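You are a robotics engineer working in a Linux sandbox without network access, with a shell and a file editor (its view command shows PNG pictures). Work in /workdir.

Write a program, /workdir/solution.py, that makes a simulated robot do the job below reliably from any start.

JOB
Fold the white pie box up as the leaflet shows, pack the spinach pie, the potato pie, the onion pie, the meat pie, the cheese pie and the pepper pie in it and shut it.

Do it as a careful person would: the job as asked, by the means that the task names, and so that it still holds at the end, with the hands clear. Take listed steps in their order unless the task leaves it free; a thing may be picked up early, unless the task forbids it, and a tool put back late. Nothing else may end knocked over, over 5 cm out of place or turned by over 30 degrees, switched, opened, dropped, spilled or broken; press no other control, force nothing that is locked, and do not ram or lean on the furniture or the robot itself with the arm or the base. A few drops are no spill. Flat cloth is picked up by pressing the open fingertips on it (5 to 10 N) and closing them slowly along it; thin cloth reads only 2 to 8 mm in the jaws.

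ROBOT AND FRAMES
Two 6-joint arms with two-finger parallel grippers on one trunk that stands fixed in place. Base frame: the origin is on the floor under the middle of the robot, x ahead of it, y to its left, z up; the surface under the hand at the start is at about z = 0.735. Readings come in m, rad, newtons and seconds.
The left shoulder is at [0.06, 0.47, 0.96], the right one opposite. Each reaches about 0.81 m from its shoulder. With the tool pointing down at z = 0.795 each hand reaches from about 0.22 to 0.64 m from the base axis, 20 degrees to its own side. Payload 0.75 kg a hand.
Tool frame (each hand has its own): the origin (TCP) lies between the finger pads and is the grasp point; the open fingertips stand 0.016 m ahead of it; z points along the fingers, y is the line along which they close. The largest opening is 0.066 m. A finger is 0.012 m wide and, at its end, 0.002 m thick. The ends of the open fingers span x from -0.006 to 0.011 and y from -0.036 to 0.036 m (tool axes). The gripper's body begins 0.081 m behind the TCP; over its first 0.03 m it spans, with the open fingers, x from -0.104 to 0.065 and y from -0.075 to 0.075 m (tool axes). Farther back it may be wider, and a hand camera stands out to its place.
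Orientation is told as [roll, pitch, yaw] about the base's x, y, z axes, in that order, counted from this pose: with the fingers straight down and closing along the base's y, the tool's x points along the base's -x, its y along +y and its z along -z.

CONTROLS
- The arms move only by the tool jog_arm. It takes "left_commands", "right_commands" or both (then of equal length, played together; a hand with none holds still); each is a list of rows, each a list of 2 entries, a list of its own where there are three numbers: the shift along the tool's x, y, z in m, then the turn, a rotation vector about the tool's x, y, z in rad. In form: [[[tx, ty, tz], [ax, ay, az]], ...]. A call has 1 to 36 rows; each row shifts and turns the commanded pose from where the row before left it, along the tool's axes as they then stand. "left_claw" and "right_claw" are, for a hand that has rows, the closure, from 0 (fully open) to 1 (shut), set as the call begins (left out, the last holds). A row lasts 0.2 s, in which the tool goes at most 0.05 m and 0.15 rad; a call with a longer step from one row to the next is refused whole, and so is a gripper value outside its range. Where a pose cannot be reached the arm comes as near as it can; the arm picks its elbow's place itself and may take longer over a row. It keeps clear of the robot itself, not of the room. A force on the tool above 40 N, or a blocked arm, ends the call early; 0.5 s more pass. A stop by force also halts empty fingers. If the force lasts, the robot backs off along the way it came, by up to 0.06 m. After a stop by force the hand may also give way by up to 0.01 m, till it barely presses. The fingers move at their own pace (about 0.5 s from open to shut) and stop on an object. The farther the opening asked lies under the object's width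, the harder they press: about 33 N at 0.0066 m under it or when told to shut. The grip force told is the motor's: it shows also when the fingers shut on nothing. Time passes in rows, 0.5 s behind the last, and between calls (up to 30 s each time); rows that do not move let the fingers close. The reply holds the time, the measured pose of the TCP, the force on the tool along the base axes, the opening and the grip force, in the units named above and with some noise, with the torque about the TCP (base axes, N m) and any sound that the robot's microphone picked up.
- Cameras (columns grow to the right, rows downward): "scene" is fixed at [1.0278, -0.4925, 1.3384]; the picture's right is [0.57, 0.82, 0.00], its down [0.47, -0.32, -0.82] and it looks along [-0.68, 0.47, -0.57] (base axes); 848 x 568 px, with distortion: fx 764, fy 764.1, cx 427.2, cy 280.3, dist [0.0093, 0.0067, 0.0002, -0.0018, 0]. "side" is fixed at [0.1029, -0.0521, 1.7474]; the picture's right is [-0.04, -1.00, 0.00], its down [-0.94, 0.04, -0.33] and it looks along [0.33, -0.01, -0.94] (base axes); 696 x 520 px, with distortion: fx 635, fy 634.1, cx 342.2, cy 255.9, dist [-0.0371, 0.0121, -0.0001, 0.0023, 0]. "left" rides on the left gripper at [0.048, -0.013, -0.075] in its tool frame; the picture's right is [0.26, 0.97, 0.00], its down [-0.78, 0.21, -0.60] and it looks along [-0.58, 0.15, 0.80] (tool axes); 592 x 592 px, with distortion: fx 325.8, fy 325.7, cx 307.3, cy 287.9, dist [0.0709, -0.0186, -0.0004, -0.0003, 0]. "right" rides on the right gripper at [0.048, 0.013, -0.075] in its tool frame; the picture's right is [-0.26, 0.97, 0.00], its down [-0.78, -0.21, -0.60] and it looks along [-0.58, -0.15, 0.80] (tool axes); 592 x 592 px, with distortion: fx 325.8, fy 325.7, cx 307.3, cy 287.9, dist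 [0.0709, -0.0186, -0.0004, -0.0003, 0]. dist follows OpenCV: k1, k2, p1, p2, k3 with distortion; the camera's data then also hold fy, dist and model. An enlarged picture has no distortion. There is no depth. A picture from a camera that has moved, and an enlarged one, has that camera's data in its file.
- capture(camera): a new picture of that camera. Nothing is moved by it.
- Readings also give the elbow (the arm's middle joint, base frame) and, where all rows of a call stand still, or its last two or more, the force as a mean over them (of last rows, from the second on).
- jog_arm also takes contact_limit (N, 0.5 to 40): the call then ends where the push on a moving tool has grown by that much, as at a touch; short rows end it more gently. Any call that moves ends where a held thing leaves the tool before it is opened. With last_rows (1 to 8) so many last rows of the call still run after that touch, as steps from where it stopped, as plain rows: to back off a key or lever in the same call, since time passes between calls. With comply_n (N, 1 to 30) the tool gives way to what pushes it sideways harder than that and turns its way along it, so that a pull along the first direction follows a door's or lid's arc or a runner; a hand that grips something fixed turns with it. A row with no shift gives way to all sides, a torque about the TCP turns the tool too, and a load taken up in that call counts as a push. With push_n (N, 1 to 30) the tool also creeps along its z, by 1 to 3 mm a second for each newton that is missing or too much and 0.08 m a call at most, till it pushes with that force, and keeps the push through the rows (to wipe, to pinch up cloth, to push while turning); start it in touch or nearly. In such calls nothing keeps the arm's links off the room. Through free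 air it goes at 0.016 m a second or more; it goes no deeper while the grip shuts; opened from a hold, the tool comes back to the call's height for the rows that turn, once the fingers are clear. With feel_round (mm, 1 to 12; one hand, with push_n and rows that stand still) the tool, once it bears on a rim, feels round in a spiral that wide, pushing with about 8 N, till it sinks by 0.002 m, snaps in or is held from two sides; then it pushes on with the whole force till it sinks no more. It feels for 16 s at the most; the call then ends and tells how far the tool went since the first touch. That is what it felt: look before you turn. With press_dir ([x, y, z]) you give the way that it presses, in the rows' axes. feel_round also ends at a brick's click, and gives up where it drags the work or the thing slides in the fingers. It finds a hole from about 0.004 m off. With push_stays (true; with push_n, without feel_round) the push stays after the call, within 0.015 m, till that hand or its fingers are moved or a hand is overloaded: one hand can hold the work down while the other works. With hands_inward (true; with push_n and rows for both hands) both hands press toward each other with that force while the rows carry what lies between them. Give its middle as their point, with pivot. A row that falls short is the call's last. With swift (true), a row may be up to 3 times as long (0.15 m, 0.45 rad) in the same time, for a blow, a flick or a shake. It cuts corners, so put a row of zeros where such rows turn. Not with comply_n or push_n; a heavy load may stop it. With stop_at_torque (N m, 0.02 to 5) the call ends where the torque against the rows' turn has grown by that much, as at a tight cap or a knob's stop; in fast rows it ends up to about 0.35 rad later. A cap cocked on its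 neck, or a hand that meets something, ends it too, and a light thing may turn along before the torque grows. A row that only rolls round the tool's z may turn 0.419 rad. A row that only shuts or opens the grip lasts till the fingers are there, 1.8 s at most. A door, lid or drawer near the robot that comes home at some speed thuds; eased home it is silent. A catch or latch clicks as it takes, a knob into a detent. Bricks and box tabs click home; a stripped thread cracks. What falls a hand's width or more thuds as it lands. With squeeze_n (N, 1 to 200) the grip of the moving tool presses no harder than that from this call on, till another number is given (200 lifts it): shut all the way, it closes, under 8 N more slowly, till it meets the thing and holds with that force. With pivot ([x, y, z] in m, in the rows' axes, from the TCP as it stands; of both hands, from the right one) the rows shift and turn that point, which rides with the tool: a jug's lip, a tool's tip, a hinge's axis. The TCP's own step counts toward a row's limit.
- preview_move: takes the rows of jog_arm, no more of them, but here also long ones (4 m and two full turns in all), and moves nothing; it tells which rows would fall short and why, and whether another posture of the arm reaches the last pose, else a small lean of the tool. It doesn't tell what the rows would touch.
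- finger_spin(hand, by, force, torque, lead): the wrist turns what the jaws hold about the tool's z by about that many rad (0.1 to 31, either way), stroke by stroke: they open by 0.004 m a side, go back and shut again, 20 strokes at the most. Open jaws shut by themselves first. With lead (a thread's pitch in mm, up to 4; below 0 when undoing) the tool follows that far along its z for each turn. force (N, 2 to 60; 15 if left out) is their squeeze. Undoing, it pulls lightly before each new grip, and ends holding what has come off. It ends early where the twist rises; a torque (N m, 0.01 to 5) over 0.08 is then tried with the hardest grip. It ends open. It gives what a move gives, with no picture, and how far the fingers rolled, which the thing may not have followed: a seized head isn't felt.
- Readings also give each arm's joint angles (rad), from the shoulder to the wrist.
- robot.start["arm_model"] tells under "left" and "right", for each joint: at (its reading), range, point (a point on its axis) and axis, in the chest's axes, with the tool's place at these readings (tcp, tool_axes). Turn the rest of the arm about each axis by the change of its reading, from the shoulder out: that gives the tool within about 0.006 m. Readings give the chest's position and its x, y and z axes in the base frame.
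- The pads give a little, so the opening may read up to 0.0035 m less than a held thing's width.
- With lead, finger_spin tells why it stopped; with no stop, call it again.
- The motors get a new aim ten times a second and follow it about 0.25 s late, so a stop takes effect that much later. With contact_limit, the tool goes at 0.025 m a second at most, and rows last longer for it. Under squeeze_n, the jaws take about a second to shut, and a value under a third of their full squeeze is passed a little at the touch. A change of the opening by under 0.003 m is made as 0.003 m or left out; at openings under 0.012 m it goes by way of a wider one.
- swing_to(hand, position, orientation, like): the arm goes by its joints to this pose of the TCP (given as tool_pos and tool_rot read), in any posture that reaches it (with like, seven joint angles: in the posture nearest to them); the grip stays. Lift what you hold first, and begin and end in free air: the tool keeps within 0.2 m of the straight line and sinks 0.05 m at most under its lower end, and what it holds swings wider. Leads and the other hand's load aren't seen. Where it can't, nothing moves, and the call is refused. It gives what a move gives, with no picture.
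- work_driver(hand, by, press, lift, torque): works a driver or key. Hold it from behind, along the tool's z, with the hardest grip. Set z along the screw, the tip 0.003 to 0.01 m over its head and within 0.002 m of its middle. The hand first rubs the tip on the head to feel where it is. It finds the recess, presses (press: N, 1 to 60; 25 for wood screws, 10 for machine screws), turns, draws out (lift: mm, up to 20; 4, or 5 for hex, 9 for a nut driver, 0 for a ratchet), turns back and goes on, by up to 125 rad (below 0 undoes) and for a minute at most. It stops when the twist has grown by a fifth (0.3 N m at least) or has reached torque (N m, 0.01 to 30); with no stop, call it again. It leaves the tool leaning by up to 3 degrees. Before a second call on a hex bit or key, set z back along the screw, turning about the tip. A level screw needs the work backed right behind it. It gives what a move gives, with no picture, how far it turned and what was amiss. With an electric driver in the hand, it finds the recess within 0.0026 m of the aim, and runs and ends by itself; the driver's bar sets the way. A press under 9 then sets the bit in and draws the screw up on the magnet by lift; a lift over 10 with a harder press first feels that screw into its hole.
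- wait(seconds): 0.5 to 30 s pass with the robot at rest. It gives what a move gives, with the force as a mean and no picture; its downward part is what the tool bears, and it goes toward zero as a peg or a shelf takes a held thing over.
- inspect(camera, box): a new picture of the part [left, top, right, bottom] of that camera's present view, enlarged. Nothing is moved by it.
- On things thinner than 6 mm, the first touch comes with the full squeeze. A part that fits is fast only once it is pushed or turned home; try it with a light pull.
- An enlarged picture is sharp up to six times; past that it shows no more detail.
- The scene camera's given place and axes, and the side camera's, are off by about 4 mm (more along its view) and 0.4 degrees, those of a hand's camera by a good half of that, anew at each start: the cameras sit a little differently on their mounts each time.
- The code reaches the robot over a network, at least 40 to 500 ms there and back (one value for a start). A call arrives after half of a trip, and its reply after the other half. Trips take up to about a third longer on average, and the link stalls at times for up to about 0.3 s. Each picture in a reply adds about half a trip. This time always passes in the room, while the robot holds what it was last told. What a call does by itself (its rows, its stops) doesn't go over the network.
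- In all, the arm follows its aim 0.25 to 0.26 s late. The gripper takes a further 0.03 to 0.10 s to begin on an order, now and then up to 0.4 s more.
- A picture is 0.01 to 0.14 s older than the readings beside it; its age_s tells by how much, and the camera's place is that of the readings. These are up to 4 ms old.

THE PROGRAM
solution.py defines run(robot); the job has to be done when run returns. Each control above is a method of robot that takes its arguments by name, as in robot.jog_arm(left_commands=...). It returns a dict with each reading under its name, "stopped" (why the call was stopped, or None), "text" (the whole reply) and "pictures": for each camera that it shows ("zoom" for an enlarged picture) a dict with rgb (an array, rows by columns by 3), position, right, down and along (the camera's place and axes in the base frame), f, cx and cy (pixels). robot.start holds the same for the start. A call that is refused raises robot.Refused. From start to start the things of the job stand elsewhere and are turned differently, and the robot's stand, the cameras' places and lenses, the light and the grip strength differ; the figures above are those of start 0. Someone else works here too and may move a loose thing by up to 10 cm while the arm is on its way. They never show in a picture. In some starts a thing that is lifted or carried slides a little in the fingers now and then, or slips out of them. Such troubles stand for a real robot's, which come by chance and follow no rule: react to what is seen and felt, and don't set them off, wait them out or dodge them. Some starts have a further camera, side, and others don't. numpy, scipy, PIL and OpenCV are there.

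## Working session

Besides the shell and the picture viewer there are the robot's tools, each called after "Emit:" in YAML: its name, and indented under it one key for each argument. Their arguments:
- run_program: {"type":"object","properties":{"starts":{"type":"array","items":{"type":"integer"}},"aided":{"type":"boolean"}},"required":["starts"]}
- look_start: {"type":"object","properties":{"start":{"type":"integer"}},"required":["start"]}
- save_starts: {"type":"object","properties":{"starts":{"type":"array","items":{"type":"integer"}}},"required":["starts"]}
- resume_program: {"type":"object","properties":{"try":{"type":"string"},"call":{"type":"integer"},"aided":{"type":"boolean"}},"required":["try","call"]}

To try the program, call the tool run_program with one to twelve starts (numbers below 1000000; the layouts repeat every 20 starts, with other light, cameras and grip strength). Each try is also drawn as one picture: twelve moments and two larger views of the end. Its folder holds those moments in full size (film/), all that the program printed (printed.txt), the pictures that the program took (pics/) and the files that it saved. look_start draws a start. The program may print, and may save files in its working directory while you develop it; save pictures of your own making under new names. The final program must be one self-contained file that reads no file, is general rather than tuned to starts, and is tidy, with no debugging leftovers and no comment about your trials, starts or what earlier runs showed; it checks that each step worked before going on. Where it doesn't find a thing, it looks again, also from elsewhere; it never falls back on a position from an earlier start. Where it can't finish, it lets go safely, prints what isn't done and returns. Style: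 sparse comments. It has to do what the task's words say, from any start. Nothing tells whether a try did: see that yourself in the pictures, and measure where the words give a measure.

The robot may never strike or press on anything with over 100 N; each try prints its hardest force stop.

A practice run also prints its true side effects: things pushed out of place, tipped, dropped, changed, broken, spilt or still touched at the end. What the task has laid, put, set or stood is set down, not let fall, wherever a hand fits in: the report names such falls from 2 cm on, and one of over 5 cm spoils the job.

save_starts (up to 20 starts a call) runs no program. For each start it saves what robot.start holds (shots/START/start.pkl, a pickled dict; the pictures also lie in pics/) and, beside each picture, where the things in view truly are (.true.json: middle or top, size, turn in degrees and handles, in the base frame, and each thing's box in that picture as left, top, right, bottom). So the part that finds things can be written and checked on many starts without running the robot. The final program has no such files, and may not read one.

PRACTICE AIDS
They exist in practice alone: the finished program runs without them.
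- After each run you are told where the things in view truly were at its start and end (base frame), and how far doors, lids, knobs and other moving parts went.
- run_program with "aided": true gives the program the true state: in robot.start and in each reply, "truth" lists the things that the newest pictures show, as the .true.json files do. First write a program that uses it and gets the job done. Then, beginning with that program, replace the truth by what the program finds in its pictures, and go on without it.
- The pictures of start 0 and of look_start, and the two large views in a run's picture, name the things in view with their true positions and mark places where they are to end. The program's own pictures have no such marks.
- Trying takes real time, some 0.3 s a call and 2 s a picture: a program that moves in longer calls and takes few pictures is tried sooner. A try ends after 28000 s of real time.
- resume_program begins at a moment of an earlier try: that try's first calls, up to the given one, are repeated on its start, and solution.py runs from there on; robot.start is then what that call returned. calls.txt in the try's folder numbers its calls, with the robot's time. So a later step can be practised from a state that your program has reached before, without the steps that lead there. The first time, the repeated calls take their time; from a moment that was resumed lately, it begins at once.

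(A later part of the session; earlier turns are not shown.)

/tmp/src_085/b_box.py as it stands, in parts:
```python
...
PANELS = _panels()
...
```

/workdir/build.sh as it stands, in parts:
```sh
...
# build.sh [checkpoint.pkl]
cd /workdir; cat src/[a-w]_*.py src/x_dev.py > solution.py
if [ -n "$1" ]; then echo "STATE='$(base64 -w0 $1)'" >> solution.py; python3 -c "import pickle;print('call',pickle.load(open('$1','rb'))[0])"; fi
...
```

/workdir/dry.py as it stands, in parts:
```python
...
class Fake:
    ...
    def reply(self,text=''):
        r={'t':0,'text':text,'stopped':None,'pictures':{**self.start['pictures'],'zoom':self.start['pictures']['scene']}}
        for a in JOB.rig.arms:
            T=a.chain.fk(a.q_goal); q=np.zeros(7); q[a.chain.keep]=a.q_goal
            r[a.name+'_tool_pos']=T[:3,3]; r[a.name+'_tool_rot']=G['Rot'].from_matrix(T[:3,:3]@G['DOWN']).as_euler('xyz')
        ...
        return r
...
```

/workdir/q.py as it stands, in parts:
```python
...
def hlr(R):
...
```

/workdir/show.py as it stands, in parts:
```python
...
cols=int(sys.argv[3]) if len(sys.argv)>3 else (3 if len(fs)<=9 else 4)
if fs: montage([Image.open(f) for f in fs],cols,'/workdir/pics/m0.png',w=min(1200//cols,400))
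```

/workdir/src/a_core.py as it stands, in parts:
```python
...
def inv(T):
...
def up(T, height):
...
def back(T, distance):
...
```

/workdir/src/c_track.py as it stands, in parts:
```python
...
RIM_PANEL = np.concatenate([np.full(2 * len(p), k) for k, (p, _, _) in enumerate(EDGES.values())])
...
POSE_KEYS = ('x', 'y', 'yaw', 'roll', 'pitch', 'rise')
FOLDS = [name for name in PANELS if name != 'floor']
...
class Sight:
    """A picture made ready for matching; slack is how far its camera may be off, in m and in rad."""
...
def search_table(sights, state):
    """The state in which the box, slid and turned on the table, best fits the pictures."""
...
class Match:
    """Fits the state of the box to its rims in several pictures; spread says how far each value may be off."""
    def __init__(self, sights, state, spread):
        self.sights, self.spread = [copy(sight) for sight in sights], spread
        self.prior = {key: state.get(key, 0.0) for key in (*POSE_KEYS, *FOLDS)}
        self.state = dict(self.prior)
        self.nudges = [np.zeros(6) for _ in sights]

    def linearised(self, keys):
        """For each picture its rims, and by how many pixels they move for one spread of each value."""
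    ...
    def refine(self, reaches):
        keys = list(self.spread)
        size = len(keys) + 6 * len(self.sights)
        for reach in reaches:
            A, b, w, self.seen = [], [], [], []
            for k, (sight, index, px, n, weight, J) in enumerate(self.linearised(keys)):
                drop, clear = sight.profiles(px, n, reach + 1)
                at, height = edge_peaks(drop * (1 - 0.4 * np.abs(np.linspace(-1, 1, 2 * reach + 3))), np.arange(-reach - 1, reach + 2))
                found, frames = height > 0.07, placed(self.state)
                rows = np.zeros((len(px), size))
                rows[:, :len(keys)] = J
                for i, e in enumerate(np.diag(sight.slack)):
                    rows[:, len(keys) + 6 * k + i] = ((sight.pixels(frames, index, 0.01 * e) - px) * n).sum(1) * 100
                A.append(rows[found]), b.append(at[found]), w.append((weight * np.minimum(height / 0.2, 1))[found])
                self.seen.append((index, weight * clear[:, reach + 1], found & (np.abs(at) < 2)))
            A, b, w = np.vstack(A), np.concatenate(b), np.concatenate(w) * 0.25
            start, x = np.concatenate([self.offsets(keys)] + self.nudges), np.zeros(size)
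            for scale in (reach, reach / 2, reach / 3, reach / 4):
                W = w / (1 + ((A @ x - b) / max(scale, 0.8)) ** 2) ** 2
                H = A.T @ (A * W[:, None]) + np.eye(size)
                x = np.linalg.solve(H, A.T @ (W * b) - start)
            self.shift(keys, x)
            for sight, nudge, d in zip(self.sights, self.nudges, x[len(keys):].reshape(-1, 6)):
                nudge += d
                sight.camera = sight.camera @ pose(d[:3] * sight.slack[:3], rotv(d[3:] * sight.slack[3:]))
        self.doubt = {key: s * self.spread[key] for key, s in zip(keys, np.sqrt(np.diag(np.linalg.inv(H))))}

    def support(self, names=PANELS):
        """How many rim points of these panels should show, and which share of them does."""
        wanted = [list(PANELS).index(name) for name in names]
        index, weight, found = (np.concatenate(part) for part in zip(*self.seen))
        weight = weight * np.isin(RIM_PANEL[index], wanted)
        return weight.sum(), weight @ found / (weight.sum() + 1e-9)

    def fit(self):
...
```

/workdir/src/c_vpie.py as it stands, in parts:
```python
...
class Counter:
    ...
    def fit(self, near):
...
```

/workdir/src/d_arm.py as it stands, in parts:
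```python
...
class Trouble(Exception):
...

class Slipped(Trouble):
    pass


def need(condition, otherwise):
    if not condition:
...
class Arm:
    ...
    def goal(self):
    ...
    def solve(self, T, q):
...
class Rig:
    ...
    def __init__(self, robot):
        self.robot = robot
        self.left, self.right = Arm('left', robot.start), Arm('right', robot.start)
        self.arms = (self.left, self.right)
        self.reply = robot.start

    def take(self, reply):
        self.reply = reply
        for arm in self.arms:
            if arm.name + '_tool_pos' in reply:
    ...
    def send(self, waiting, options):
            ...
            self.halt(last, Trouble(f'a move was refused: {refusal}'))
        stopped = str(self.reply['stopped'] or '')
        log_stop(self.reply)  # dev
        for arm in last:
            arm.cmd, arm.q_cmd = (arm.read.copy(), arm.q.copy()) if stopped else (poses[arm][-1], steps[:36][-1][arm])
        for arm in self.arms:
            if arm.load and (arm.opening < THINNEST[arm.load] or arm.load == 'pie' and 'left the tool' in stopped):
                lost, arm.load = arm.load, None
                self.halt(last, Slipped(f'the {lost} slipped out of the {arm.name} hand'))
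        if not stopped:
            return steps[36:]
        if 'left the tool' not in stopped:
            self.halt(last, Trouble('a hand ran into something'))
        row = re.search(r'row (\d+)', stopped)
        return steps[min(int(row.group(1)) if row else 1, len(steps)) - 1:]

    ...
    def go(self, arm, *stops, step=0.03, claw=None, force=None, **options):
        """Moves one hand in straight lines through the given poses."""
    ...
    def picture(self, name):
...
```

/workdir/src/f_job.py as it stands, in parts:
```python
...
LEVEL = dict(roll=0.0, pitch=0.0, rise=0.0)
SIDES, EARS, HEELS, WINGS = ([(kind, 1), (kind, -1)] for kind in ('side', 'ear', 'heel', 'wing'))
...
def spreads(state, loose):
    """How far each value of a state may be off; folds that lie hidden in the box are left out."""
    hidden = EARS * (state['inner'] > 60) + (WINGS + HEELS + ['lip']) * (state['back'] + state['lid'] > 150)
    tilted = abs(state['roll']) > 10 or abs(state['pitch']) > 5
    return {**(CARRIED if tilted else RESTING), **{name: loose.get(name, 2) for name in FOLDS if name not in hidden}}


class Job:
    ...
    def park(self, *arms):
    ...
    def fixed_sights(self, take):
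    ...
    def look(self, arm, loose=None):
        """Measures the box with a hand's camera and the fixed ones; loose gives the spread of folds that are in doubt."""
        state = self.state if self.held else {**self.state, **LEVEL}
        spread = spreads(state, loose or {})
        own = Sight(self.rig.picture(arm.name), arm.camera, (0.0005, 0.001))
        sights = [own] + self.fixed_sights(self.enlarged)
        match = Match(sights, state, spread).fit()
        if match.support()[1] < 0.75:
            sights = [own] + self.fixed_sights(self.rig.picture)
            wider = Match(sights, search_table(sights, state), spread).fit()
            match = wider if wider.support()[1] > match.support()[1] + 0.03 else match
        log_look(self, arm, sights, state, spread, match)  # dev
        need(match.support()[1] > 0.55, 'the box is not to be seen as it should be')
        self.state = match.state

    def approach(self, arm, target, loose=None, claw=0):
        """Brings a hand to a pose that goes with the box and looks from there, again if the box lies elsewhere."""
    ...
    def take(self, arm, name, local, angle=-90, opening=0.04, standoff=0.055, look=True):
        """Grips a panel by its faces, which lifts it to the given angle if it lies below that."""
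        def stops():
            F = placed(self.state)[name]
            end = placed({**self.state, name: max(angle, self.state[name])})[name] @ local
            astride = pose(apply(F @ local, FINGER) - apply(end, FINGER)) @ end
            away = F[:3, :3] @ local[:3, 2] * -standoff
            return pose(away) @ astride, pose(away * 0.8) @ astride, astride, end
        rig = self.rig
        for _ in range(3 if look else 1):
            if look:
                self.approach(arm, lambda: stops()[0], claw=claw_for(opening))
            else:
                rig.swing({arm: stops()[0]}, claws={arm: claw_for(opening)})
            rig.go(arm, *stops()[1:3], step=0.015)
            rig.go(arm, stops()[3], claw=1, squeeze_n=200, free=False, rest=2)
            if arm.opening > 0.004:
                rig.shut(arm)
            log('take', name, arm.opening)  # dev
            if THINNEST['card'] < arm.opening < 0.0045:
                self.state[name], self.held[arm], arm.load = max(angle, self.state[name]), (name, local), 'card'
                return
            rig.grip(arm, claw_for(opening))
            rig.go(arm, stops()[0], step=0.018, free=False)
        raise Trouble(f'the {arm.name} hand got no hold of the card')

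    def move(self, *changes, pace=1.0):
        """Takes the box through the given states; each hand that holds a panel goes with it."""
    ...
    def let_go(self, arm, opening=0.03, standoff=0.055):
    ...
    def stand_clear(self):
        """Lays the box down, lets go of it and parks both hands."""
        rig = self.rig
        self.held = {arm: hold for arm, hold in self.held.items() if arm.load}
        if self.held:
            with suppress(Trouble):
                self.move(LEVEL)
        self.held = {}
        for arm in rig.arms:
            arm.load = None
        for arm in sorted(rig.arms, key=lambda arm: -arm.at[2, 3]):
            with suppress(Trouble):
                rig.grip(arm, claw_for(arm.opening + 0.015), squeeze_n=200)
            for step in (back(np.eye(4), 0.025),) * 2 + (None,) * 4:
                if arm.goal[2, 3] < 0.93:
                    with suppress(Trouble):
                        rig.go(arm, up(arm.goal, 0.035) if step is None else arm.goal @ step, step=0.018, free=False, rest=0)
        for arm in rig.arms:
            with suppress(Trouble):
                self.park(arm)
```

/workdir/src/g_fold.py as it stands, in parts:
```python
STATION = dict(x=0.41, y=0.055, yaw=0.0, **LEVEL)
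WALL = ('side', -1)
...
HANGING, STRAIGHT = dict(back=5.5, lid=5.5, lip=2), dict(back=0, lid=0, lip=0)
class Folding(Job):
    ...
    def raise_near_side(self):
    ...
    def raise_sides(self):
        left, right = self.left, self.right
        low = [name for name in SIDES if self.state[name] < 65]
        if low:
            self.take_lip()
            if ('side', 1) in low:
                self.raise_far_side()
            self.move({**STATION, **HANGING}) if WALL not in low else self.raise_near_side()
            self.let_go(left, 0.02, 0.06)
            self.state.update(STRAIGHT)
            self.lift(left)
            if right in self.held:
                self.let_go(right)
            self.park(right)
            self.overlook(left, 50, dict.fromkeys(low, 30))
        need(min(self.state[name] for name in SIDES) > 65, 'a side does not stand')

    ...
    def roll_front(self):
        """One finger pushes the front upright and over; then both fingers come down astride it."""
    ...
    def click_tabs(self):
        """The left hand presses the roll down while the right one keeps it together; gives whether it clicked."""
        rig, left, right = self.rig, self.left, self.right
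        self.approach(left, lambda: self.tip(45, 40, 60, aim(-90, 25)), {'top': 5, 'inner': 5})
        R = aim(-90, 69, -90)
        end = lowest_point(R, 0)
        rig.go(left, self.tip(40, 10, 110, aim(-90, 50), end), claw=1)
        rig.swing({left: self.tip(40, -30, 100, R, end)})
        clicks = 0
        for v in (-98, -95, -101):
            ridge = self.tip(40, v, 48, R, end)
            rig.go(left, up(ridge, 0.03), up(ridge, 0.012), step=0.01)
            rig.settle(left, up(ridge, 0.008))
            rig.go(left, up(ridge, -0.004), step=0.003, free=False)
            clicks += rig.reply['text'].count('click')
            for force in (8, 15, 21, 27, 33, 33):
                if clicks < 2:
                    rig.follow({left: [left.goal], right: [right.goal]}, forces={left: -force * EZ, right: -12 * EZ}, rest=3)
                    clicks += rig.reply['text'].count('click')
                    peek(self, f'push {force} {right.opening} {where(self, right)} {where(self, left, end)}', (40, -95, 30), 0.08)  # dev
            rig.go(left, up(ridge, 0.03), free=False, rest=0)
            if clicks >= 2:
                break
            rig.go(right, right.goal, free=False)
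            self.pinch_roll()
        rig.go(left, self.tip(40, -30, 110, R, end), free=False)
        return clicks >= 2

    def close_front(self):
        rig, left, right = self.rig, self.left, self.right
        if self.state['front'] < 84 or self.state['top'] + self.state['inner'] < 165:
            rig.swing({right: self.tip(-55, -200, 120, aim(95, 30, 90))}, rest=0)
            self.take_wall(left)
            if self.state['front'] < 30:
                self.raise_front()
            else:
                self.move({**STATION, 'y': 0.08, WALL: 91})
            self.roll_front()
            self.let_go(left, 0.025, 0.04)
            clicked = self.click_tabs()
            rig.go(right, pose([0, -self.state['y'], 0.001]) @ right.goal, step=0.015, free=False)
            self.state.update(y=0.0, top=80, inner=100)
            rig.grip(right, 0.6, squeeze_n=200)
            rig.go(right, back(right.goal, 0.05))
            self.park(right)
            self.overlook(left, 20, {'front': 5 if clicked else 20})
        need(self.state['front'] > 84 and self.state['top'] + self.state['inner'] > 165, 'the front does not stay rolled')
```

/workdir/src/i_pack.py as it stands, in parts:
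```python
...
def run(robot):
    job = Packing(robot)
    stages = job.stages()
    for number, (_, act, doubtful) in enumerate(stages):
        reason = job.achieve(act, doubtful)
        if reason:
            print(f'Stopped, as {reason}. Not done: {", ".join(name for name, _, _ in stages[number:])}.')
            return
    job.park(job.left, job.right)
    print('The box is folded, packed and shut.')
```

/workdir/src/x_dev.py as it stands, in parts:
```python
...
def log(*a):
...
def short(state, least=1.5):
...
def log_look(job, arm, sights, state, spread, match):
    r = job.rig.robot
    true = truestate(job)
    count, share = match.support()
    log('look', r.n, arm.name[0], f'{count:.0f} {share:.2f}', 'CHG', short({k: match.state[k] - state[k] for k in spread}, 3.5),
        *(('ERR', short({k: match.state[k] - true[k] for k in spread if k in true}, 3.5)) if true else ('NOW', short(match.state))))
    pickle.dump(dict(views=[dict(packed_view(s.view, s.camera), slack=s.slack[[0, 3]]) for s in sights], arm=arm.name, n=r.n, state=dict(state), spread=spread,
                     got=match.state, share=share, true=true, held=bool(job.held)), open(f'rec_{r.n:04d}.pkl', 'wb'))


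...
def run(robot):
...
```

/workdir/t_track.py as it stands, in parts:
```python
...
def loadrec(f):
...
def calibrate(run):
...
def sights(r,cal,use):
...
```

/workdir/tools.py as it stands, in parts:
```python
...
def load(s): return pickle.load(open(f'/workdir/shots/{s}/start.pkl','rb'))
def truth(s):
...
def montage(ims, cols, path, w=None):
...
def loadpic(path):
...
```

```bash
cd /workdir && grep -l "lstand': -\|rstand': -\|rplat\|drag.*rtray" /tmp/dry_*.txt; python3 - <<'EOF'
import tools,numpy as np
for s in range(20):
    T=tools.truth(s)
    print(s,*[f"{k}:{np.round(t['centre'],3).tolist()} yaw{t.get('yaw')} {t.get('size') if s==0 else ''}" for k,t in T.items() if not k.endswith('pie') and not (k.startswith('white pie box') and len(k)>13)])
EOF
```

```text
/tmp/dry_1.txt
/tmp/dry_11.txt
/tmp/dry_15.txt
/tmp/dry_16.txt
/tmp/dry_2.txt
/tmp/dry_3.txt
/tmp/dry_5.txt
/tmp/dry_7.txt
0 white pie box:[0.386, 0.025, 0.736] yaw-16.0 [0.183, 0.193, 0.003] pierced wind cover:[0.432, -0.455, 0.77] yaw-90.0 [0.063, 0.063, 0.052] bowl grommet:[0.337, -0.45, 0.755] yaw-90.0 [0.032, 0.032, 0.022] brass shaft sleeve:[0.332, -0.53, 0.775] yaw-90.0 [0.032, 0.032, 0.062] clay pipe bowl:[0.412, -0.555, 0.772] yaw-90.0 [0.055, 0.055, 0.056] baking tray:[0.476, -0.272, 0.739] yaw-86.0 [0.17, 0.26, 0.008]
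1 white pie box:[0.509, 0.02, 0.736] yaw-10.0  pierced wind cover:[0.432, -0.505, 0.77] yaw-90.0  bowl grommet:[0.337, -0.5, 0.755] yaw-90.0  brass shaft sleeve:[0.332, -0.58, 0.775] yaw-90.0  clay pipe bowl:[0.412, -0.605, 0.772] yaw-90.0 
2 white pie box:[0.42, 0.02, 0.736] yaw21.0  baking tray:[0.459, -0.281, 0.739] yaw-94.0 
3 white pie box:[0.424, 0.06, 0.736] yaw-7.0  pierced wind cover:[0.432, -0.455, 0.77] yaw-90.0  bowl grommet:[0.337, -0.45, 0.755] yaw-90.0 
4 white pie box:[0.408, 0.109, 0.736] yaw39.0  bowl grommet:[0.337, -0.45, 0.755] yaw-90.0  pierced wind cover:[0.432, -0.455, 0.77] yaw-90.0  brass shaft sleeve:[0.332, -0.53, 0.775] yaw-90.0  clay pipe bowl:[0.412, -0.555, 0.772] yaw-90.0  baking tray:[0.444, -0.267, 0.739] yaw-103.0  glazed shaft bead:[0.347, -0.615, 0.762] yaw-90.0 
5 white pie box:[0.354, -0.029, 0.736] yaw-10.0 
6 white pie box:[0.432, 0.098, 0.736] yaw1.0  pierced wind cover:[0.382, -0.405, 0.77] yaw-90.0  clay pipe bowl:[0.362, -0.505, 0.772] yaw-90.0  brass shaft sleeve:[0.282, -0.48, 0.775] yaw-90.0  ash plate:[0.492, -0.485, 0.751] yaw-90.0 
7 white pie box:[0.439, 0.042, 0.736] yaw3.0  bowl grommet:[0.387, -0.4, 0.755] yaw-90.0  pierced wind cover:[0.482, -0.405, 0.77] yaw-90.0 
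8 white pie box:[0.461, 0.099, 0.736] yaw-17.0  bowl grommet:[0.387, -0.4, 0.755] yaw-90.0  brass shaft sleeve:[0.382, -0.48, 0.775] yaw-90.0  pierced wind cover:[0.482, -0.405, 0.77] yaw-90.0 
9 white pie box:[0.405, 0.06, 0.736] yaw19.0  pierced wind cover:[0.432, -0.455, 0.77] yaw-90.0  clay pipe bowl:[0.412, -0.555, 0.772] yaw-90.0  brass shaft sleeve:[0.332, -0.53, 0.775] yaw-90.0  bowl grommet:[0.337, -0.45, 0.755] yaw-90.0 
10 white pie box:[0.447, 0.036, 0.736] yaw16.0  bowl grommet:[0.337, -0.45, 0.755] yaw-90.0  baking tray:[0.411, -0.279, 0.739] yaw-94.0  pierced wind cover:[0.432, -0.455, 0.77] yaw-90.0  brass shaft sleeve:[0.332, -0.53, 0.775] yaw-90.0  clay pipe bowl:[0.412, -0.555, 0.772] yaw-90.0 
11 white pie box:[0.386, 0.034, 0.736] yaw-20.0 
12 white pie box:[0.427, 0.042, 0.736] yaw-21.0  bowl grommet:[0.337, -0.45, 0.755] yaw-90.0  pierced wind cover:[0.432, -0.455, 0.77] yaw-90.0  brass shaft sleeve:[0.332, -0.53, 0.775] yaw-90.0  clay pipe bowl:[0.412, -0.555, 0.772] yaw-90.0 
13 white pie box:[0.437, 0.024, 0.736] yaw-1.0  pierced wind cover:[0.432, -0.455, 0.77] yaw-90.0  baking tray:[0.488, -0.274, 0.739] yaw-93.0  bowl grommet:[0.337, -0.45, 0.755] yaw-90.0  brass shaft sleeve:[0.332, -0.53, 0.775] yaw-90.0  clay pipe bowl:[0.412, -0.555, 0.772] yaw-90.0 
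14 white pie box:[0.384, 0.065, 0.736] yaw3.0  pierced wind cover:[0.382, -0.405, 0.77] yaw-90.0  bowl grommet:[0.287, -0.4, 0.755] yaw-90.0  brass shaft sleeve:[0.282, -0.48, 0.775] yaw-90.0  clay pipe bowl:[0.362, -0.505, 0.772] yaw-90.0  baking tray:[0.406, -0.249, 0.739] yaw-91.0 
15 white pie box:[0.481, 0.016, 0.736] yaw-4.0  bowl grommet:[0.337, -0.45, 0.755] yaw-90.0  pierced wind cover:[0.432, -0.455, 0.77] yaw-90.0 
16 white pie box:[0.497, 0.028, 0.736] yaw-12.0  bowl grommet:[0.337, -0.45, 0.755] yaw-90.0  pierced wind cover:[0.432, -0.455, 0.77] yaw-90.0  brass shaft sleeve:[0.332, -0.53, 0.775] yaw-90.0 
17 white pie box:[0.437, 0.036, 0.736] yaw23.0  bowl grommet:[0.337, -0.45, 0.755] yaw-90.0  pierced wind cover:[0.432, -0.455, 0.77] yaw-90.0  brass shaft sleeve:[0.332, -0.53, 0.775] yaw-90.0  clay pipe bowl:[0.412, -0.555, 0.772] yaw-90.0 
18 white pie box:[0.424, 0.072, 0.736] yaw-14.0  pierced wind cover:[0.382, -0.455, 0.77] yaw-90.0  bowl grommet:[0.287, -0.45, 0.755] yaw-90.0  brass shaft sleeve:[0.282, -0.53, 0.775] yaw-90.0 
19 white pie box:[0.389, 0.064, 0.736] yaw6.0 
```

```bash
cd /workdir && for s in 1 11 15 16 2 3 5 7; do echo $s; grep "lstand': -\|rstand': -\|rplat\|drag.*rtray" /tmp/dry_$s.txt | cut -c1-120 | tail -2; done; cat > /tmp/orth.py <<'EOF'
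import sys; sys.path.insert(0,'/workdir')
from tools import *
import glob
ims=[]
for s in (1,16,15,5,3,7):
    p=loadpic(glob.glob(f'/workdir/shots/{s}/pics/*scene.png')[0])
    im=p['rgb'].copy(); cv2.putText(im,str(s),(5,30),0,1,(0,255,0),2); ims.append(im)
montage(ims,3,'/workdir/pics/m0.png',w=560)
EOF
python3 /tmp/orth.py
```

```text
1
tight press:1217 drag:1257 take_lip:1283 {'lstand': -26}
tight drag:1262 take_lip:1283 raise_sides:1319 {'lstand': -13}
11
tight pack:1784 pack_pies:1812 achieve:1840 {'rtray': -17, 'rstand': -32}
tight pack:1788 pack_pies:1812 achieve:1840 {'rtray': 2, 'rstand': -25}
15
tight press:1216 drag:1257 take_lip:1283 {'rtray': 9}
tight press:1217 drag:1257 take_lip:1283 {'rtray': 9}
16
tight press:1217 drag:1257 take_lip:1283 {'lstand': -20}
tight drag:1262 take_lip:1283 raise_sides:1319 {'lstand': -6}
2
tight press:1216 drag:1257 take_lip:1283 {'rtray': 5}
tight press:1217 drag:1257 take_lip:1283 {'rtray': 5}
3
tight pack:1784 pack_pies:1812 achieve:1840 {'rtray': -17, 'rstand': -40}
tight pack:1788 pack_pies:1812 achieve:1840 {'rtray': 2, 'rstand': -33}
5
tight pick:1760 pack:1781 pack_pies:1812 {'rplat': 9, 'rtray': -7}
tight shut:915 pick:1762 pack:1781 {'rplat': 9, 'rtray': -7}
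7
tight pack:1784 pack_pies:1812 achieve:1840 {'rtray': -17, 'rstand': -47}
tight pack:1788 pack_pies:1812 achieve:1840 {'rtray': 2, 'rstand': -39}
```

View /workdir/pics/m0.png

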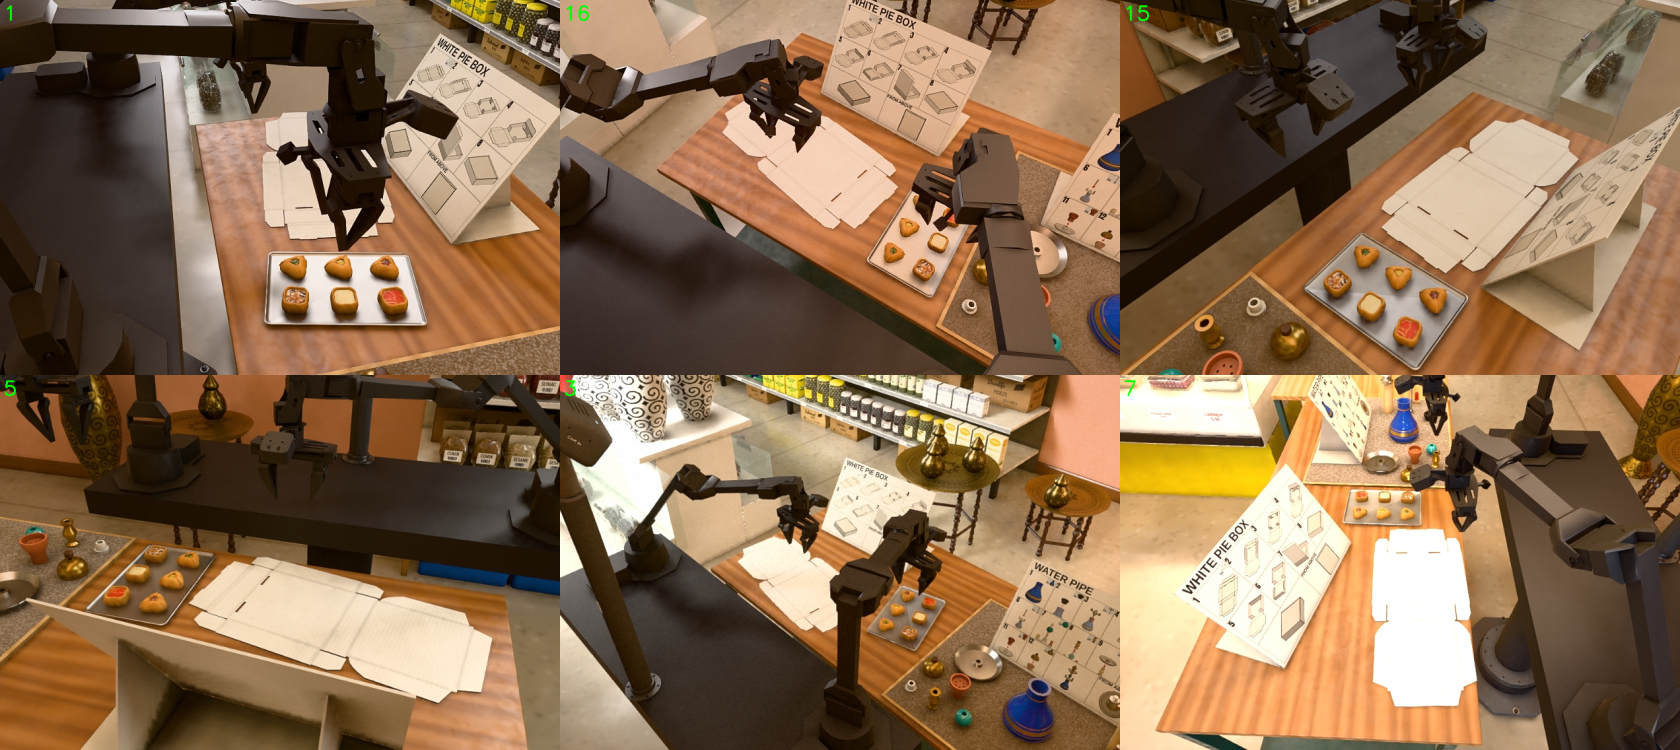

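```bash
cd /workdir && cat t_track.py; cat t_ev.py | head -40; ls runs | tail -8; ls runs/084_start27 | head -20; ls runs/084_start27/rec_* | wc -l
```

```text
import sys,glob,pickle
exec(open('/workdir/q.py').read())
from tools import montage
def loadrec(f):
    r=pickle.load(open(f,'rb')); vs={}
    for k,d in r['views'].items():
        v=View.__new__(View); v.rgb=cv2.imdecode(d['png'],1); v.f,v.c,v.dist,v.T=d['f'],d['c'],d['dist'],d['T']; v.size=np.array(v.rgb.shape[1::-1]); v.camera=d['camera']; vs[k]=v
    r['views']=vs; return r
def draw(v,camera,state,scale=1):
    im=cv2.resize(v.rgb,None,fx=scale,fy=scale,interpolation=cv2.INTER_CUBIC); fr=placed(state); eye=camera[:3,3]
    for k,(name,F) in enumerate(fr.items()):
        p,n,cut=EDGES[name]; s=np.sign(apply(inv(F),eye)[2])
        P=apply(F,np.c_[p,np.full(len(p),s*CARD/2)])
        d,_=first_hit(fr,eye,P,np.full(len(P),k)); vis=d>1-0.001/np.linalg.norm(P-eye,axis=1)
        Q=apply(inv(camera),P); px=v.pixels(Q)
        for q,c in zip(px[vis&(Q[:,2]>.02)],cut[vis&(Q[:,2]>.02)]): cv2.circle(im,tuple(np.round(((q+.5)*scale-.5)*16).astype(int)),16,(0,255,0) if c else (0,120,255),-1,cv2.LINE_AA,4)
    return im
def drawm(sight,state):
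    im=sight.view.rgb.copy(); im[sight.clear<.5]=im[sight.clear<.5]//2+np.array([0,0,60],np.uint8)
    i,px,n,w=sight.rims(placed(state)); d,c=sight.profiles(px,n,2)
    for q,ok,cl in zip(px,d.max(1,initial=0)>.07,c[:,2]):
        if cl>.5: cv2.circle(im,tuple(np.round(q*16).astype(int)),20,(0,255,0) if ok else (255,0,255),-1,cv2.LINE_AA,4)
    return im
BASE={'x':.006,'y':.006,'yaw':1.5,'roll':.5,'pitch':1.5,'rise':.0005,**{k:2 for k in FOLDS}}
def calibrate(run):
    r=loadrec(sorted(glob.glob(run+'/rec*'))[0]); out={}
    for cam in ('scene','side'):
        if cam in r['views']:
            v=r['views'][cam]; s=Sight(v,v.T,(.004,.007)); m=Match([s],r['state'],{'x':.008,'y':.008,'yaw':1}); m.search_pose(['x','y','yaw']); m.refine((7,4))
            B=placed(m.state)['floor']; s.camera=placed(r['state'])['floor']@inv(B)@s.camera
            m=Match([s],r['state'],{'x':1e-5}); m.refine((4,3,3)); out[cam]=s.camera@inv(v.T); print(cam,m.support(),(s.camera[:3,3]-v.T[:3,3])*1000)
    return out
def sights(r,cal,use):
    return [Sight(v,v.camera if k not in cal else cal[k]@v.T,(.0005,.001) if k==r['arm'] else (.002,.003)) for k,v in r['views'].items() if k in use or k==r['arm']]
exec(open('/workdir/t_track.py').read())
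import time,collections
from multiprocessing import Pool
use=sys.argv[2].split(',')
def spread_for(st):
    spread=dict(BASE)
    if abs(st.get('roll',0))>10 or abs(st.get('pitch',0))>10: spread.update(x=.012,y=.006,roll=3,pitch=2,yaw=2,rise=.003)
    for k in FOLDS:
        if st.get(k,0)>20: spread[k]=(15 if k in('back','lip') or k[0]=='wing' else 7 if k[0] in('side','ear','heel') else 4)
        if st.get('inner',0)>60 and k[0]=='ear': spread[k]=1
    return spread
def one(run):
    import io,contextlib
    with contextlib.redirect_stdout(io.StringIO()): cal=calibrate(run)
    out=[]
    for f in sorted(glob.glob(run+'/rec*')):
        r=loadrec(f); st=dict(r['state']); m=Match(sights(r,cal,use),st,spread_for(st)).fit()
        out.append((run,r['n'],r['tag'],r['true'],m.state,m.doubt,m.support(),{k:m.support([k]) for k in FOLDS},st))
    return out
res=sum(Pool(2).map(one,sorted(glob.glob(sys.argv[1]))),[]); pickle.dump(res,open('/tmp/ev.pkl','wb'))
E_=collections.defaultdict(list); off={}
for run,n,tag,true,est,doubt,sup,sups,st in res:
    off.setdefault(run,{k:est[k]-true[k] for k in('x','y','yaw')})
    for k,v in true.items():
        e=est[k]-v-off[run].get(k,0); e*=1000 if k in('x','y','rise') else 1
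        if k in POSE_KEYS or v>20: E_[k,0 if k in POSE_KEYS else int(v>75)].append(e)
        if abs(e)>(4 if k in POSE_KEYS else 7): print(run[-7:],n,tag[:18],k,'true',round(v,2),'err %.1f doubt %.1f'%(e,doubt[k]*(1000 if k in('x','y','rise') else 1)),'sup %d %.2f'%(sups.get(k,sup)))
for k,e in E_.items(): print(k,len(e),'med %.1f sd %.1f'%(np.median(e),1.48*np.median(np.abs(e-np.median(e)))),end=' | ')
print(); print('support',np.percentile([r[6][1] for r in res],[0,5,50])*100); print({k[-2:]:short(v) for k,v in off.items()})
082_start13
083_start13
084_start21
084_start23
084_start24
084_start25
084_start27
084_start34
calls.txt
ck_01.pkl
ck_02.pkl
ck_03.pkl
ck_04.pkl
ck_05.pkl
ck_06.pkl
ck_07.pkl
ck_08.pkl
ck_09.pkl
ck_10.pkl
ck_11.pkl
ck_12.pkl
ck_13.pkl
ck_14.pkl
ck_15.pkl
ck_16.pkl
film
film.png
log.txt
27
```

```bash
cd /workdir && cat > t_wide.py <<'EOF'
exec(open('/workdir/t_track.py').read())
from multiprocessing import Pool
import contextlib
def one(run):
    with contextlib.redirect_stdout(io.StringIO()): cal=calibrate(run)
    rng=np.random.default_rng(int(run[-2:])); out=[]
    for f in sorted(glob.glob(run+'/rec*')):
        r=loadrec(f)
        if r['held']: continue
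        st={**dict.fromkeys((*POSE_KEYS,*FOLDS),0.0),**r['state'],**LEVEL}
        S=sights(r,cal,sys.argv[1].split(','))
        ref=Match(S,st,spreads(st,{})).fit()
        a=rng.uniform(0,6.3); d=rng.uniform(.02,.1)
        off={**st,'x':st['x']+d*np.cos(a),'y':st['y']+d*np.sin(a),'yaw':st['yaw']+rng.uniform(-15,15)}
        t=time.time(); m=Match(S,off,spreads(st,{})).fit(); t1=time.time()
        w=Match(S,search_table(S,off),spreads(st,{})).fit(); t2=time.time()
        e=lambda m:np.hypot(m.state['x']-ref.state['x'],m.state['y']-ref.state['y'])*1000
        out.append(f"{run[-2:]} {r['n']} ref {ref.support()[1]:.2f} d{d*1000:.0f} narrow e{e(m):.0f} {m.support()[1]:.2f} wide e{e(w):.0f} {w.support()[1]:.2f} t {t1-t:.1f} {t2-t1:.1f}"+(' <<<' if e(w)>3 or e(m)>3 and m.support()[1]>.7 else ''))
    return out
res=sum(Pool(2).map(one,sorted(glob.glob('/workdir/runs/084*'))),[])
print('\n'.join(l for i,l in enumerate(res) if '<<<' in l or i%6==0)); print(len(res))
EOF
export OMP_NUM_THREADS=1 OPENBLAS_NUM_THREADS=1; time python3 t_wide.py scene
```

```text
multiprocessing.pool.RemoteTraceback: 
"""
Traceback (most recent call last):
  File "/workdir/t_wide.py", line 12, in one
    ref=Match(S,st,spreads(st,{})).fit()
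                   ~~~~~~~^^^^^^^
  File "sol", line 1008, in spreads
TypeError: can't multiply sequence by non-int of type 'numpy.bool'
"""

The above exception was the direct cause of the following exception:

Traceback (most recent call last):
  File "/workdir/t_wide.py", line 20, in <module>
    res=sum(Pool(2).map(one,sorted(glob.glob('/workdir/runs/084*'))),[])
            ~~~~~~~~~~~^^^^^^^^^^^^^^^^^^^^^^^^^^^^^^^^^^^^^^^^^^^^^
TypeError: can't multiply sequence by non-int of type 'numpy.bool'

real	1m18.760s
user	2m6.004s
sys	0m4.330s
```

```bash
cd /workdir && python3 - <<'EOF'
import re
def sub(f,a,b):
    s=open(f).read(); assert s.count(a)==1,(f,a,s.count(a)); open(f,'w').write(s.replace(a,b))
sub('src/f_job.py',"""    hidden = EARS * (state['inner'] > 60) + (WINGS + HEELS + ['lip']) * (state['back'] + state['lid'] > 150)
""","""    hidden = list(EARS) if state['inner'] > 60 else []
    if state['back'] + state['lid'] > 150:
        hidden += WINGS + HEELS + ['lip']
""")
sub('src/g_fold.py',"""            self.move({**STATION, **HANGING}) if WALL not in low else self.raise_near_side()
""","""            if WALL in low:
                self.raise_near_side()
""")
sub('src/f_job.py',"""            for step in (back(np.eye(4), 0.025),) * 2 + (None,) * 4:
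                if arm.goal[2, 3] < 0.93:
                    with suppress(Trouble):
                        rig.go(arm, up(arm.goal, 0.035) if step is None else arm.goal @ step, step=0.018, free=False, rest=0)
""","""            for away in (back, back, up, up, up, up, up):
                if arm.goal[2, 3] < 0.93:
                    with suppress(Trouble):
                        rig.go(arm, away(arm.goal, 0.028), step=0.014, free=False, rest=0)
""")
sub('src/d_arm.py',"""class Slipped(Trouble):
    pass


""","")
sub('src/d_arm.py',"Slipped(f'the","Trouble(f'the")
sub('src/i_pack.py',"""    job.park(job.left, job.right)
    print""","""    with suppress(Trouble):
        job.park(job.left, job.right)
    print""")
EOF
grep -n "TABS" src/[a-w]*.py | head; export OMP_NUM_THREADS=1 OPENBLAS_NUM_THREADS=1; time python3 t_wide.py scene
```

```text
src/b_box.py:46:TABS = [np.array([(a, -187.3), (a + 1.5, -190.6), (b - 1.5, -190.6), (b, -187.3)]) / 1000
src/b_box.py:71:        loops = [outline] + (SLOTS if name == 'floor' else TABS if name == 'inner' else [])
src/b_box.py:82:        joined = np.any([_inside(p[2], beyond) for p in PANELS.values()] + [_inside(t, beyond) for t in TABS], 0)
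21 36 ref 1.00 d68 narrow e76 0.15 wide e0 1.00 t 0.2 2.0
21 213 ref 0.98 d47 narrow e13 0.39 wide e0 0.98 t 0.2 1.8
21 220 ref 0.83 d55 narrow e56 0.16 wide e11 0.97 t 0.2 1.2 <<<
21 484 ref 0.92 d34 narrow e18 0.30 wide e0 0.92 t 0.2 2.0
23 190 ref 0.90 d63 narrow e49 0.20 wide e3 0.97 t 0.1 1.1 <<<
23 464 ref 0.58 d60 narrow e53 0.23 wide e0 0.57 t 0.1 1.2
25 119 ref 0.62 d83 narrow e85 0.07 wide e0 0.63 t 0.2 2.1
25 365 ref 0.92 d70 narrow e47 0.22 wide e0 0.92 t 0.2 1.8
25 381 ref 0.58 d44 narrow e52 0.18 wide e5 0.66 t 0.2 2.0 <<<
25 394 ref 0.83 d78 narrow e58 0.33 wide e3 0.80 t 0.2 1.7 <<<
25 512 ref 0.88 d22 narrow e5 0.78 wide e5 0.83 t 0.1 1.2 <<<
27 36 ref 1.00 d45 narrow e31 0.16 wide e0 1.00 t 0.2 1.5
27 209 ref 0.94 d56 narrow e47 0.38 wide e0 0.96 t 0.2 1.5
27 386 ref 0.56 d48 narrow e47 0.07 wide e12 0.50 t 0.1 1.2 <<<
27 467 ref 0.43 d88 narrow e81 0.19 wide e65 0.56 t 0.1 1.0 <<<
27 478 ref 0.94 d57 narrow e51 0.18 wide e0 0.94 t 0.2 1.9
34 153 ref 0.89 d34 narrow e44 0.51 wide e7 0.84 t 0.2 1.5 <<<
34 464 ref 0.44 d52 narrow e42 0.30 wide e4 0.46 t 0.1 1.3 <<<
68
real	1m20.222s
user	2m10.132s
sys	0m4.001s
```

```bash
cd /workdir && cat > t_wide.py <<'EOF'
exec(open('/workdir/t_track.py').read())
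from multiprocessing import Pool
import contextlib
def one(run):
    with contextlib.redirect_stdout(io.StringIO()): cal=calibrate(run)
    out=[]; off=None
    for f in sorted(glob.glob(run+'/rec*')):
        r=loadrec(f)
        st={**dict.fromkeys((*POSE_KEYS,*FOLDS),0.0),**r['state'],**({} if r['held'] else LEVEL)}
        S=sights(r,cal,sys.argv[1].split(','))
        t=time.time(); ref=Match(S,st,spreads(st,{})).fit()
        m=Match(S,st,spreads(st,dict.fromkeys(FOLDS,float(sys.argv[2])))).fit()
        off=off or {k:ref.state[k]-r['true'][k] for k in('x','y','yaw')}
        e=lambda m:{k:m.state[k]-v-off.get(k,0) for k,v in r['true'].items() if k in m.spread and abs((m.state[k]-v-off.get(k,0))*(1000 if k in('x','y','rise') else 1))>(4 if k in POSE_KEYS else 8)}
        if e(m) or ref.support()[1]<.8: out.append(f"{run[-2:]} {r['n']} {ref.support()[1]:.2f} [{short(e(ref))}] -> {m.support()[1]:.2f} [{short(e(m))}] {time.time()-t:.1f}s")
    return out
res=sum(Pool(2).map(one,sorted(glob.glob('/workdir/runs/084*'))),[])
print('\n'.join(res))
EOF
export OMP_NUM_THREADS=1 OPENBLAS_NUM_THREADS=1; time python3 t_wide.py scene 10
```

```text
21 258 0.98 [] -> 0.95 [top=-29] 1.2s
21 296 0.69 [wing-=31 x=-5] -> 0.96 [] 1.3s
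21 319 0.74 [] -> 0.97 [] 1.3s
21 324 0.71 [wing+=47] -> 0.79 [back=-18 lid=18 wing+=25] 1.2s
21 376 0.62 [wing-=31 y=-6] -> 0.90 [wing-=30 y=-6] 1.3s
21 391 0.60 [] -> 0.99 [] 1.3s
21 473 0.54 [back=14] -> 0.91 [] 1.2s
23 74 0.99 [] -> 0.97 [wing-=-8 rise=4] 1.2s
23 162 0.86 [] -> 0.78 [y=-4] 1.3s
23 253 0.97 [] -> 0.96 [top=-22] 1.3s
23 371 0.75 [y=-5] -> 0.95 [y=-5] 1.4s
23 385 0.71 [] -> 0.98 [] 1.3s
23 464 0.58 [back=13 x=-9 y=-10] -> 0.82 [x=-7 y=-10] 1.3s
25 74 0.76 [x=4] -> 0.76 [front=-10 x=4] 1.3s
25 119 0.62 [side-=13] -> 0.92 [] 1.2s
25 190 0.91 [top=9 inner=-8] -> 0.92 [top=8 inner=-8] 1.1s
25 218 0.93 [] -> 0.94 [inner=10] 1.2s
25 263 0.96 [] -> 0.96 [inner=11] 1.1s
25 381 0.58 [x=-5 y=-4] -> 0.87 [x=-5] 1.2s
25 469 0.80 [x=-5] -> 0.84 [heel+=-13 x=-6] 1.2s
25 480 0.93 [] -> 0.93 [top=10 lip=22] 1.2s
25 512 0.88 [] -> 0.88 [top=10] 0.9s
27 119 0.73 [side-=16] -> 0.97 [] 1.3s
27 209 0.94 [] -> 0.93 [top=-24] 1.2s
27 216 0.89 [] -> 0.90 [top=-18] 1.1s
27 254 0.94 [] -> 0.94 [top=-16] 1.2s
27 269 0.97 [] -> 0.98 [top=-13] 1.2s
27 292 0.96 [] -> 0.90 [front=9] 1.2s
27 356 0.88 [] -> 0.83 [side+=10] 1.2s
27 372 0.76 [] -> 0.95 [top=-28] 1.2s
27 386 0.56 [] -> 0.94 [] 1.1s
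27 467 0.43 [back=12 y=7] -> 0.75 [heel-=8] 1.1s
34 74 0.91 [y=-6] -> 0.93 [y=-7] 1.1s
34 190 0.93 [top=10 inner=-8] -> 0.90 [inner=-9 y=-7] 1.1s
34 295 0.62 [wing-=34] -> 0.95 [] 1.4s
34 300 0.95 [] -> 0.94 [lip=23] 1.3s
34 323 0.94 [wing+=48] -> 0.96 [wing+=11] 1.4s
34 375 0.59 [wing-=33 y=-5] -> 0.96 [y=-5] 1.5s
34 464 0.44 [back=13 y=-6] -> 0.90 [] 1.4s
real	1m43.963s
user	2m50.488s
sys	0m1.090s
```

```bash
cd /workdir && cat > /tmp/sub.py <<'EOF'
def sub(f,a,b):
    f='/workdir/src/'+f if '/' not in f else f
    s=open(f).read(); assert s.count(a)==1,(f,a,s.count(a)); open(f,'w').write(s.replace(a,b))
EOF
python3 - <<'EOF'
exec(open('/tmp/sub.py').read())
sub('f_job.py',"""        spread = spreads(state, loose or {})
        own = Sight(self.rig.picture(arm.name), arm.camera, (0.0005, 0.001))
        sights = [own] + self.fixed_sights(self.enlarged)
        match = Match(sights, state, spread).fit()
        if match.support()[1] < 0.75:
            sights = [own] + self.fixed_sights(self.rig.picture)
            wider = Match(sights, search_table(sights, state), spread).fit()
            match = wider if wider.support()[1] > match.support()[1] + 0.03 else match
        log_look(self, arm, sights, state, spread, match)  # dev
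        need(match.support()[1] > 0.55, 'the box is not to be seen as it should be')
""","""        spread = spreads(state, loose or {})
        wider = {key: value if key in (*POSE_KEYS, 'top', 'inner') else max(value, 12) for key, value in spread.items()}
        own = Sight(self.rig.picture(arm.name), arm.camera, (0.0005, 0.001))
        sights = [own] + self.fixed_sights(self.enlarged)
        match = Match(sights, state, spread).fit()
        if match.share < 0.85:
            match = match.unless(Match(sights, state, wider).fit())
        if match.share < 0.72:
            sights = [own] + self.fixed_sights(self.rig.picture)
            match = match.unless(Match(sights, search_table(sights, state), wider).fit())
        log_look(self, arm, sights, state, spread, match)  # dev
        need(match.share > 0.55, 'the box is not to be seen as it should be')
""")
sub('c_track.py',"""        self.doubt = {key: s * self.spread[key] for key, s in zip(keys, np.sqrt(np.diag(np.linalg.inv(H))))}

    def support(self, names=PANELS):
        \"\"\"How many rim points of these panels should show, and which share of them does.\"\"\"
        wanted = [list(PANELS).index(name) for name in names]
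        index, weight, found = (np.concatenate(part) for part in zip(*self.seen))
        weight = weight * np.isin(RIM_PANEL[index], wanted)
        return weight.sum(), weight @ found / (weight.sum() + 1e-9)
""","""        weight, found = (np.concatenate(part) for part in zip(*seen))
        self.count, self.share = weight.sum(), weight @ found / (weight.sum() + 10)

    def unless(self, other):
        \"\"\"This match, unless clearly more of the other's rim points show in the pictures.\"\"\"
        return other if other.share > self.share + 0.04 else self
""")
sub('c_track.py',"A, b, w, self.seen = [], [], [], []","A, b, w, seen = [], [], [], []")
sub('c_track.py',"self.seen.append((index, weight * clear","seen.append((weight * clear")
sub('c_track.py',"""                H = A.T @ (A * W[:, None]) + np.eye(size)
                x = np.linalg.solve(H, A.T @ (W * b) - start)""","""                x = np.linalg.solve(A.T @ (A * W[:, None]) + np.eye(size), A.T @ (W * b) - start)""")
sub('c_track.py',"""        self.nudges = [np.zeros(6) for _ in sights]
""","""        self.nudges = [np.zeros(6) for _ in sights]
        self.count = self.share = 0.0
""")
sub('f_job.py',"""        count, share = match.support()
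        log(name, round(count), round(share, 2))  # dev
        if count > 60 and share > 0.6:""","""        log(name, round(match.count), round(match.share, 2))  # dev
        if match.count > 60 and match.share > 0.6:""")
sub('x_dev.py',"count, share = match.support()","count, share = match.count, match.share")
EOF
sed -i 's/; print(cam,m.support(),(s.camera\[:3,3\]-v.T\[:3,3\])\*1000)//' t_track.py
./build.sh && python3 dry.py 0 | tail -3; grep -n "capture\|inspect" runs/084_start27/calls.txt | head -3; python3 - <<'EOF'
import pickle
s=pickle.load(open('/workdir/shots/0/start.pkl','rb')); print(list(s)); print(s['text'][:300] if 'text' in s else '')
EOF
```

```text
tight tuck_lid:1623 shut:1653 achieve:1838 {'rtray': 6}
DONE
dry ok 524 calls 2637 rows 178 pics
3:3 4.9 s capture
5:5 7.7 s capture
7:7 12.1 s capture
['stopped', 'text', 't', 'left_tool_pos', 'left_tool_rot', 'left_ft_force', 'left_wrist_torque', 'left_opening', 'left_grip_force', 'left_joint angles', 'left_elbow', 'right_tool_pos', 'right_tool_rot', 'right_ft_force', 'right_wrist_torque', 'right_opening', 'right_grip_force', 'right_joint angles', 'right_elbow', 'chest position', 'chest axes', 'pictures', 'arm_model']
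t: 0.0
left_tool_pos: [0.3544, 0.0053, 1.0104]
left_tool_rot: [0.005, 0.004, -0.002]
left_ft_force: [-0.1, -0.1, -0.1]
left_wrist_torque: [0.03, -0.01, -0.02]
left_opening: 0.0661
left_grip_force: 0.2
left_joint angles: [1.005, 0.918, 0.0, 0.257, 0.0, 1.972, 1.004]
left_elbow: [0.2072, 0.238, 1.0951
```

```bash
cd /workdir && python3 - <<'EOF'
exec(open('/tmp/sub.py').read())
sub('d_arm.py',"""        self.reply = robot.start

    def take(self, reply):
        self.reply = reply
""","""        self.reply, self.clicks = robot.start, 0

    def take(self, reply):
        self.reply = reply
        self.clicks += reply['text'].count('click')
""")
sub('g_fold.py',"""        clicks = 0
        for v in""","""        for v in""")
sub('g_fold.py',"""            clicks += rig.reply['text'].count('click')
            for force in (8, 15, 21, 27, 33, 33):
                if clicks < 2:
""","""            for force in (8, 15, 21, 27, 33, 33):
                if rig.clicks < 2:
""")
sub('g_fold.py',"""                    clicks += rig.reply['text'].count('click')
""","")
sub('g_fold.py',"            if clicks >= 2:","            if rig.clicks >= 2:")
sub('g_fold.py',"return clicks >= 2","return rig.clicks >= 2")
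sub('g_fold.py',"""            self.roll_front()
            self.let_go(left, 0.025, 0.04)""","""            rig.clicks = 0
            self.roll_front()
            self.let_go(left, 0.025, 0.04)""")
EOF
grep -h "click" runs/084_*/log.txt | head -8; ./build.sh && python3 dry.py 0 | tail -2
```

```text
# 201 ['heard: click, click']
# 196 ['heard: click, click']
# 206 ['heard: click, click']
# 197 ['heard: click, click']
# 200 ['heard: click, click']
DONE
dry ok 524 calls 2637 rows 178 pics
```

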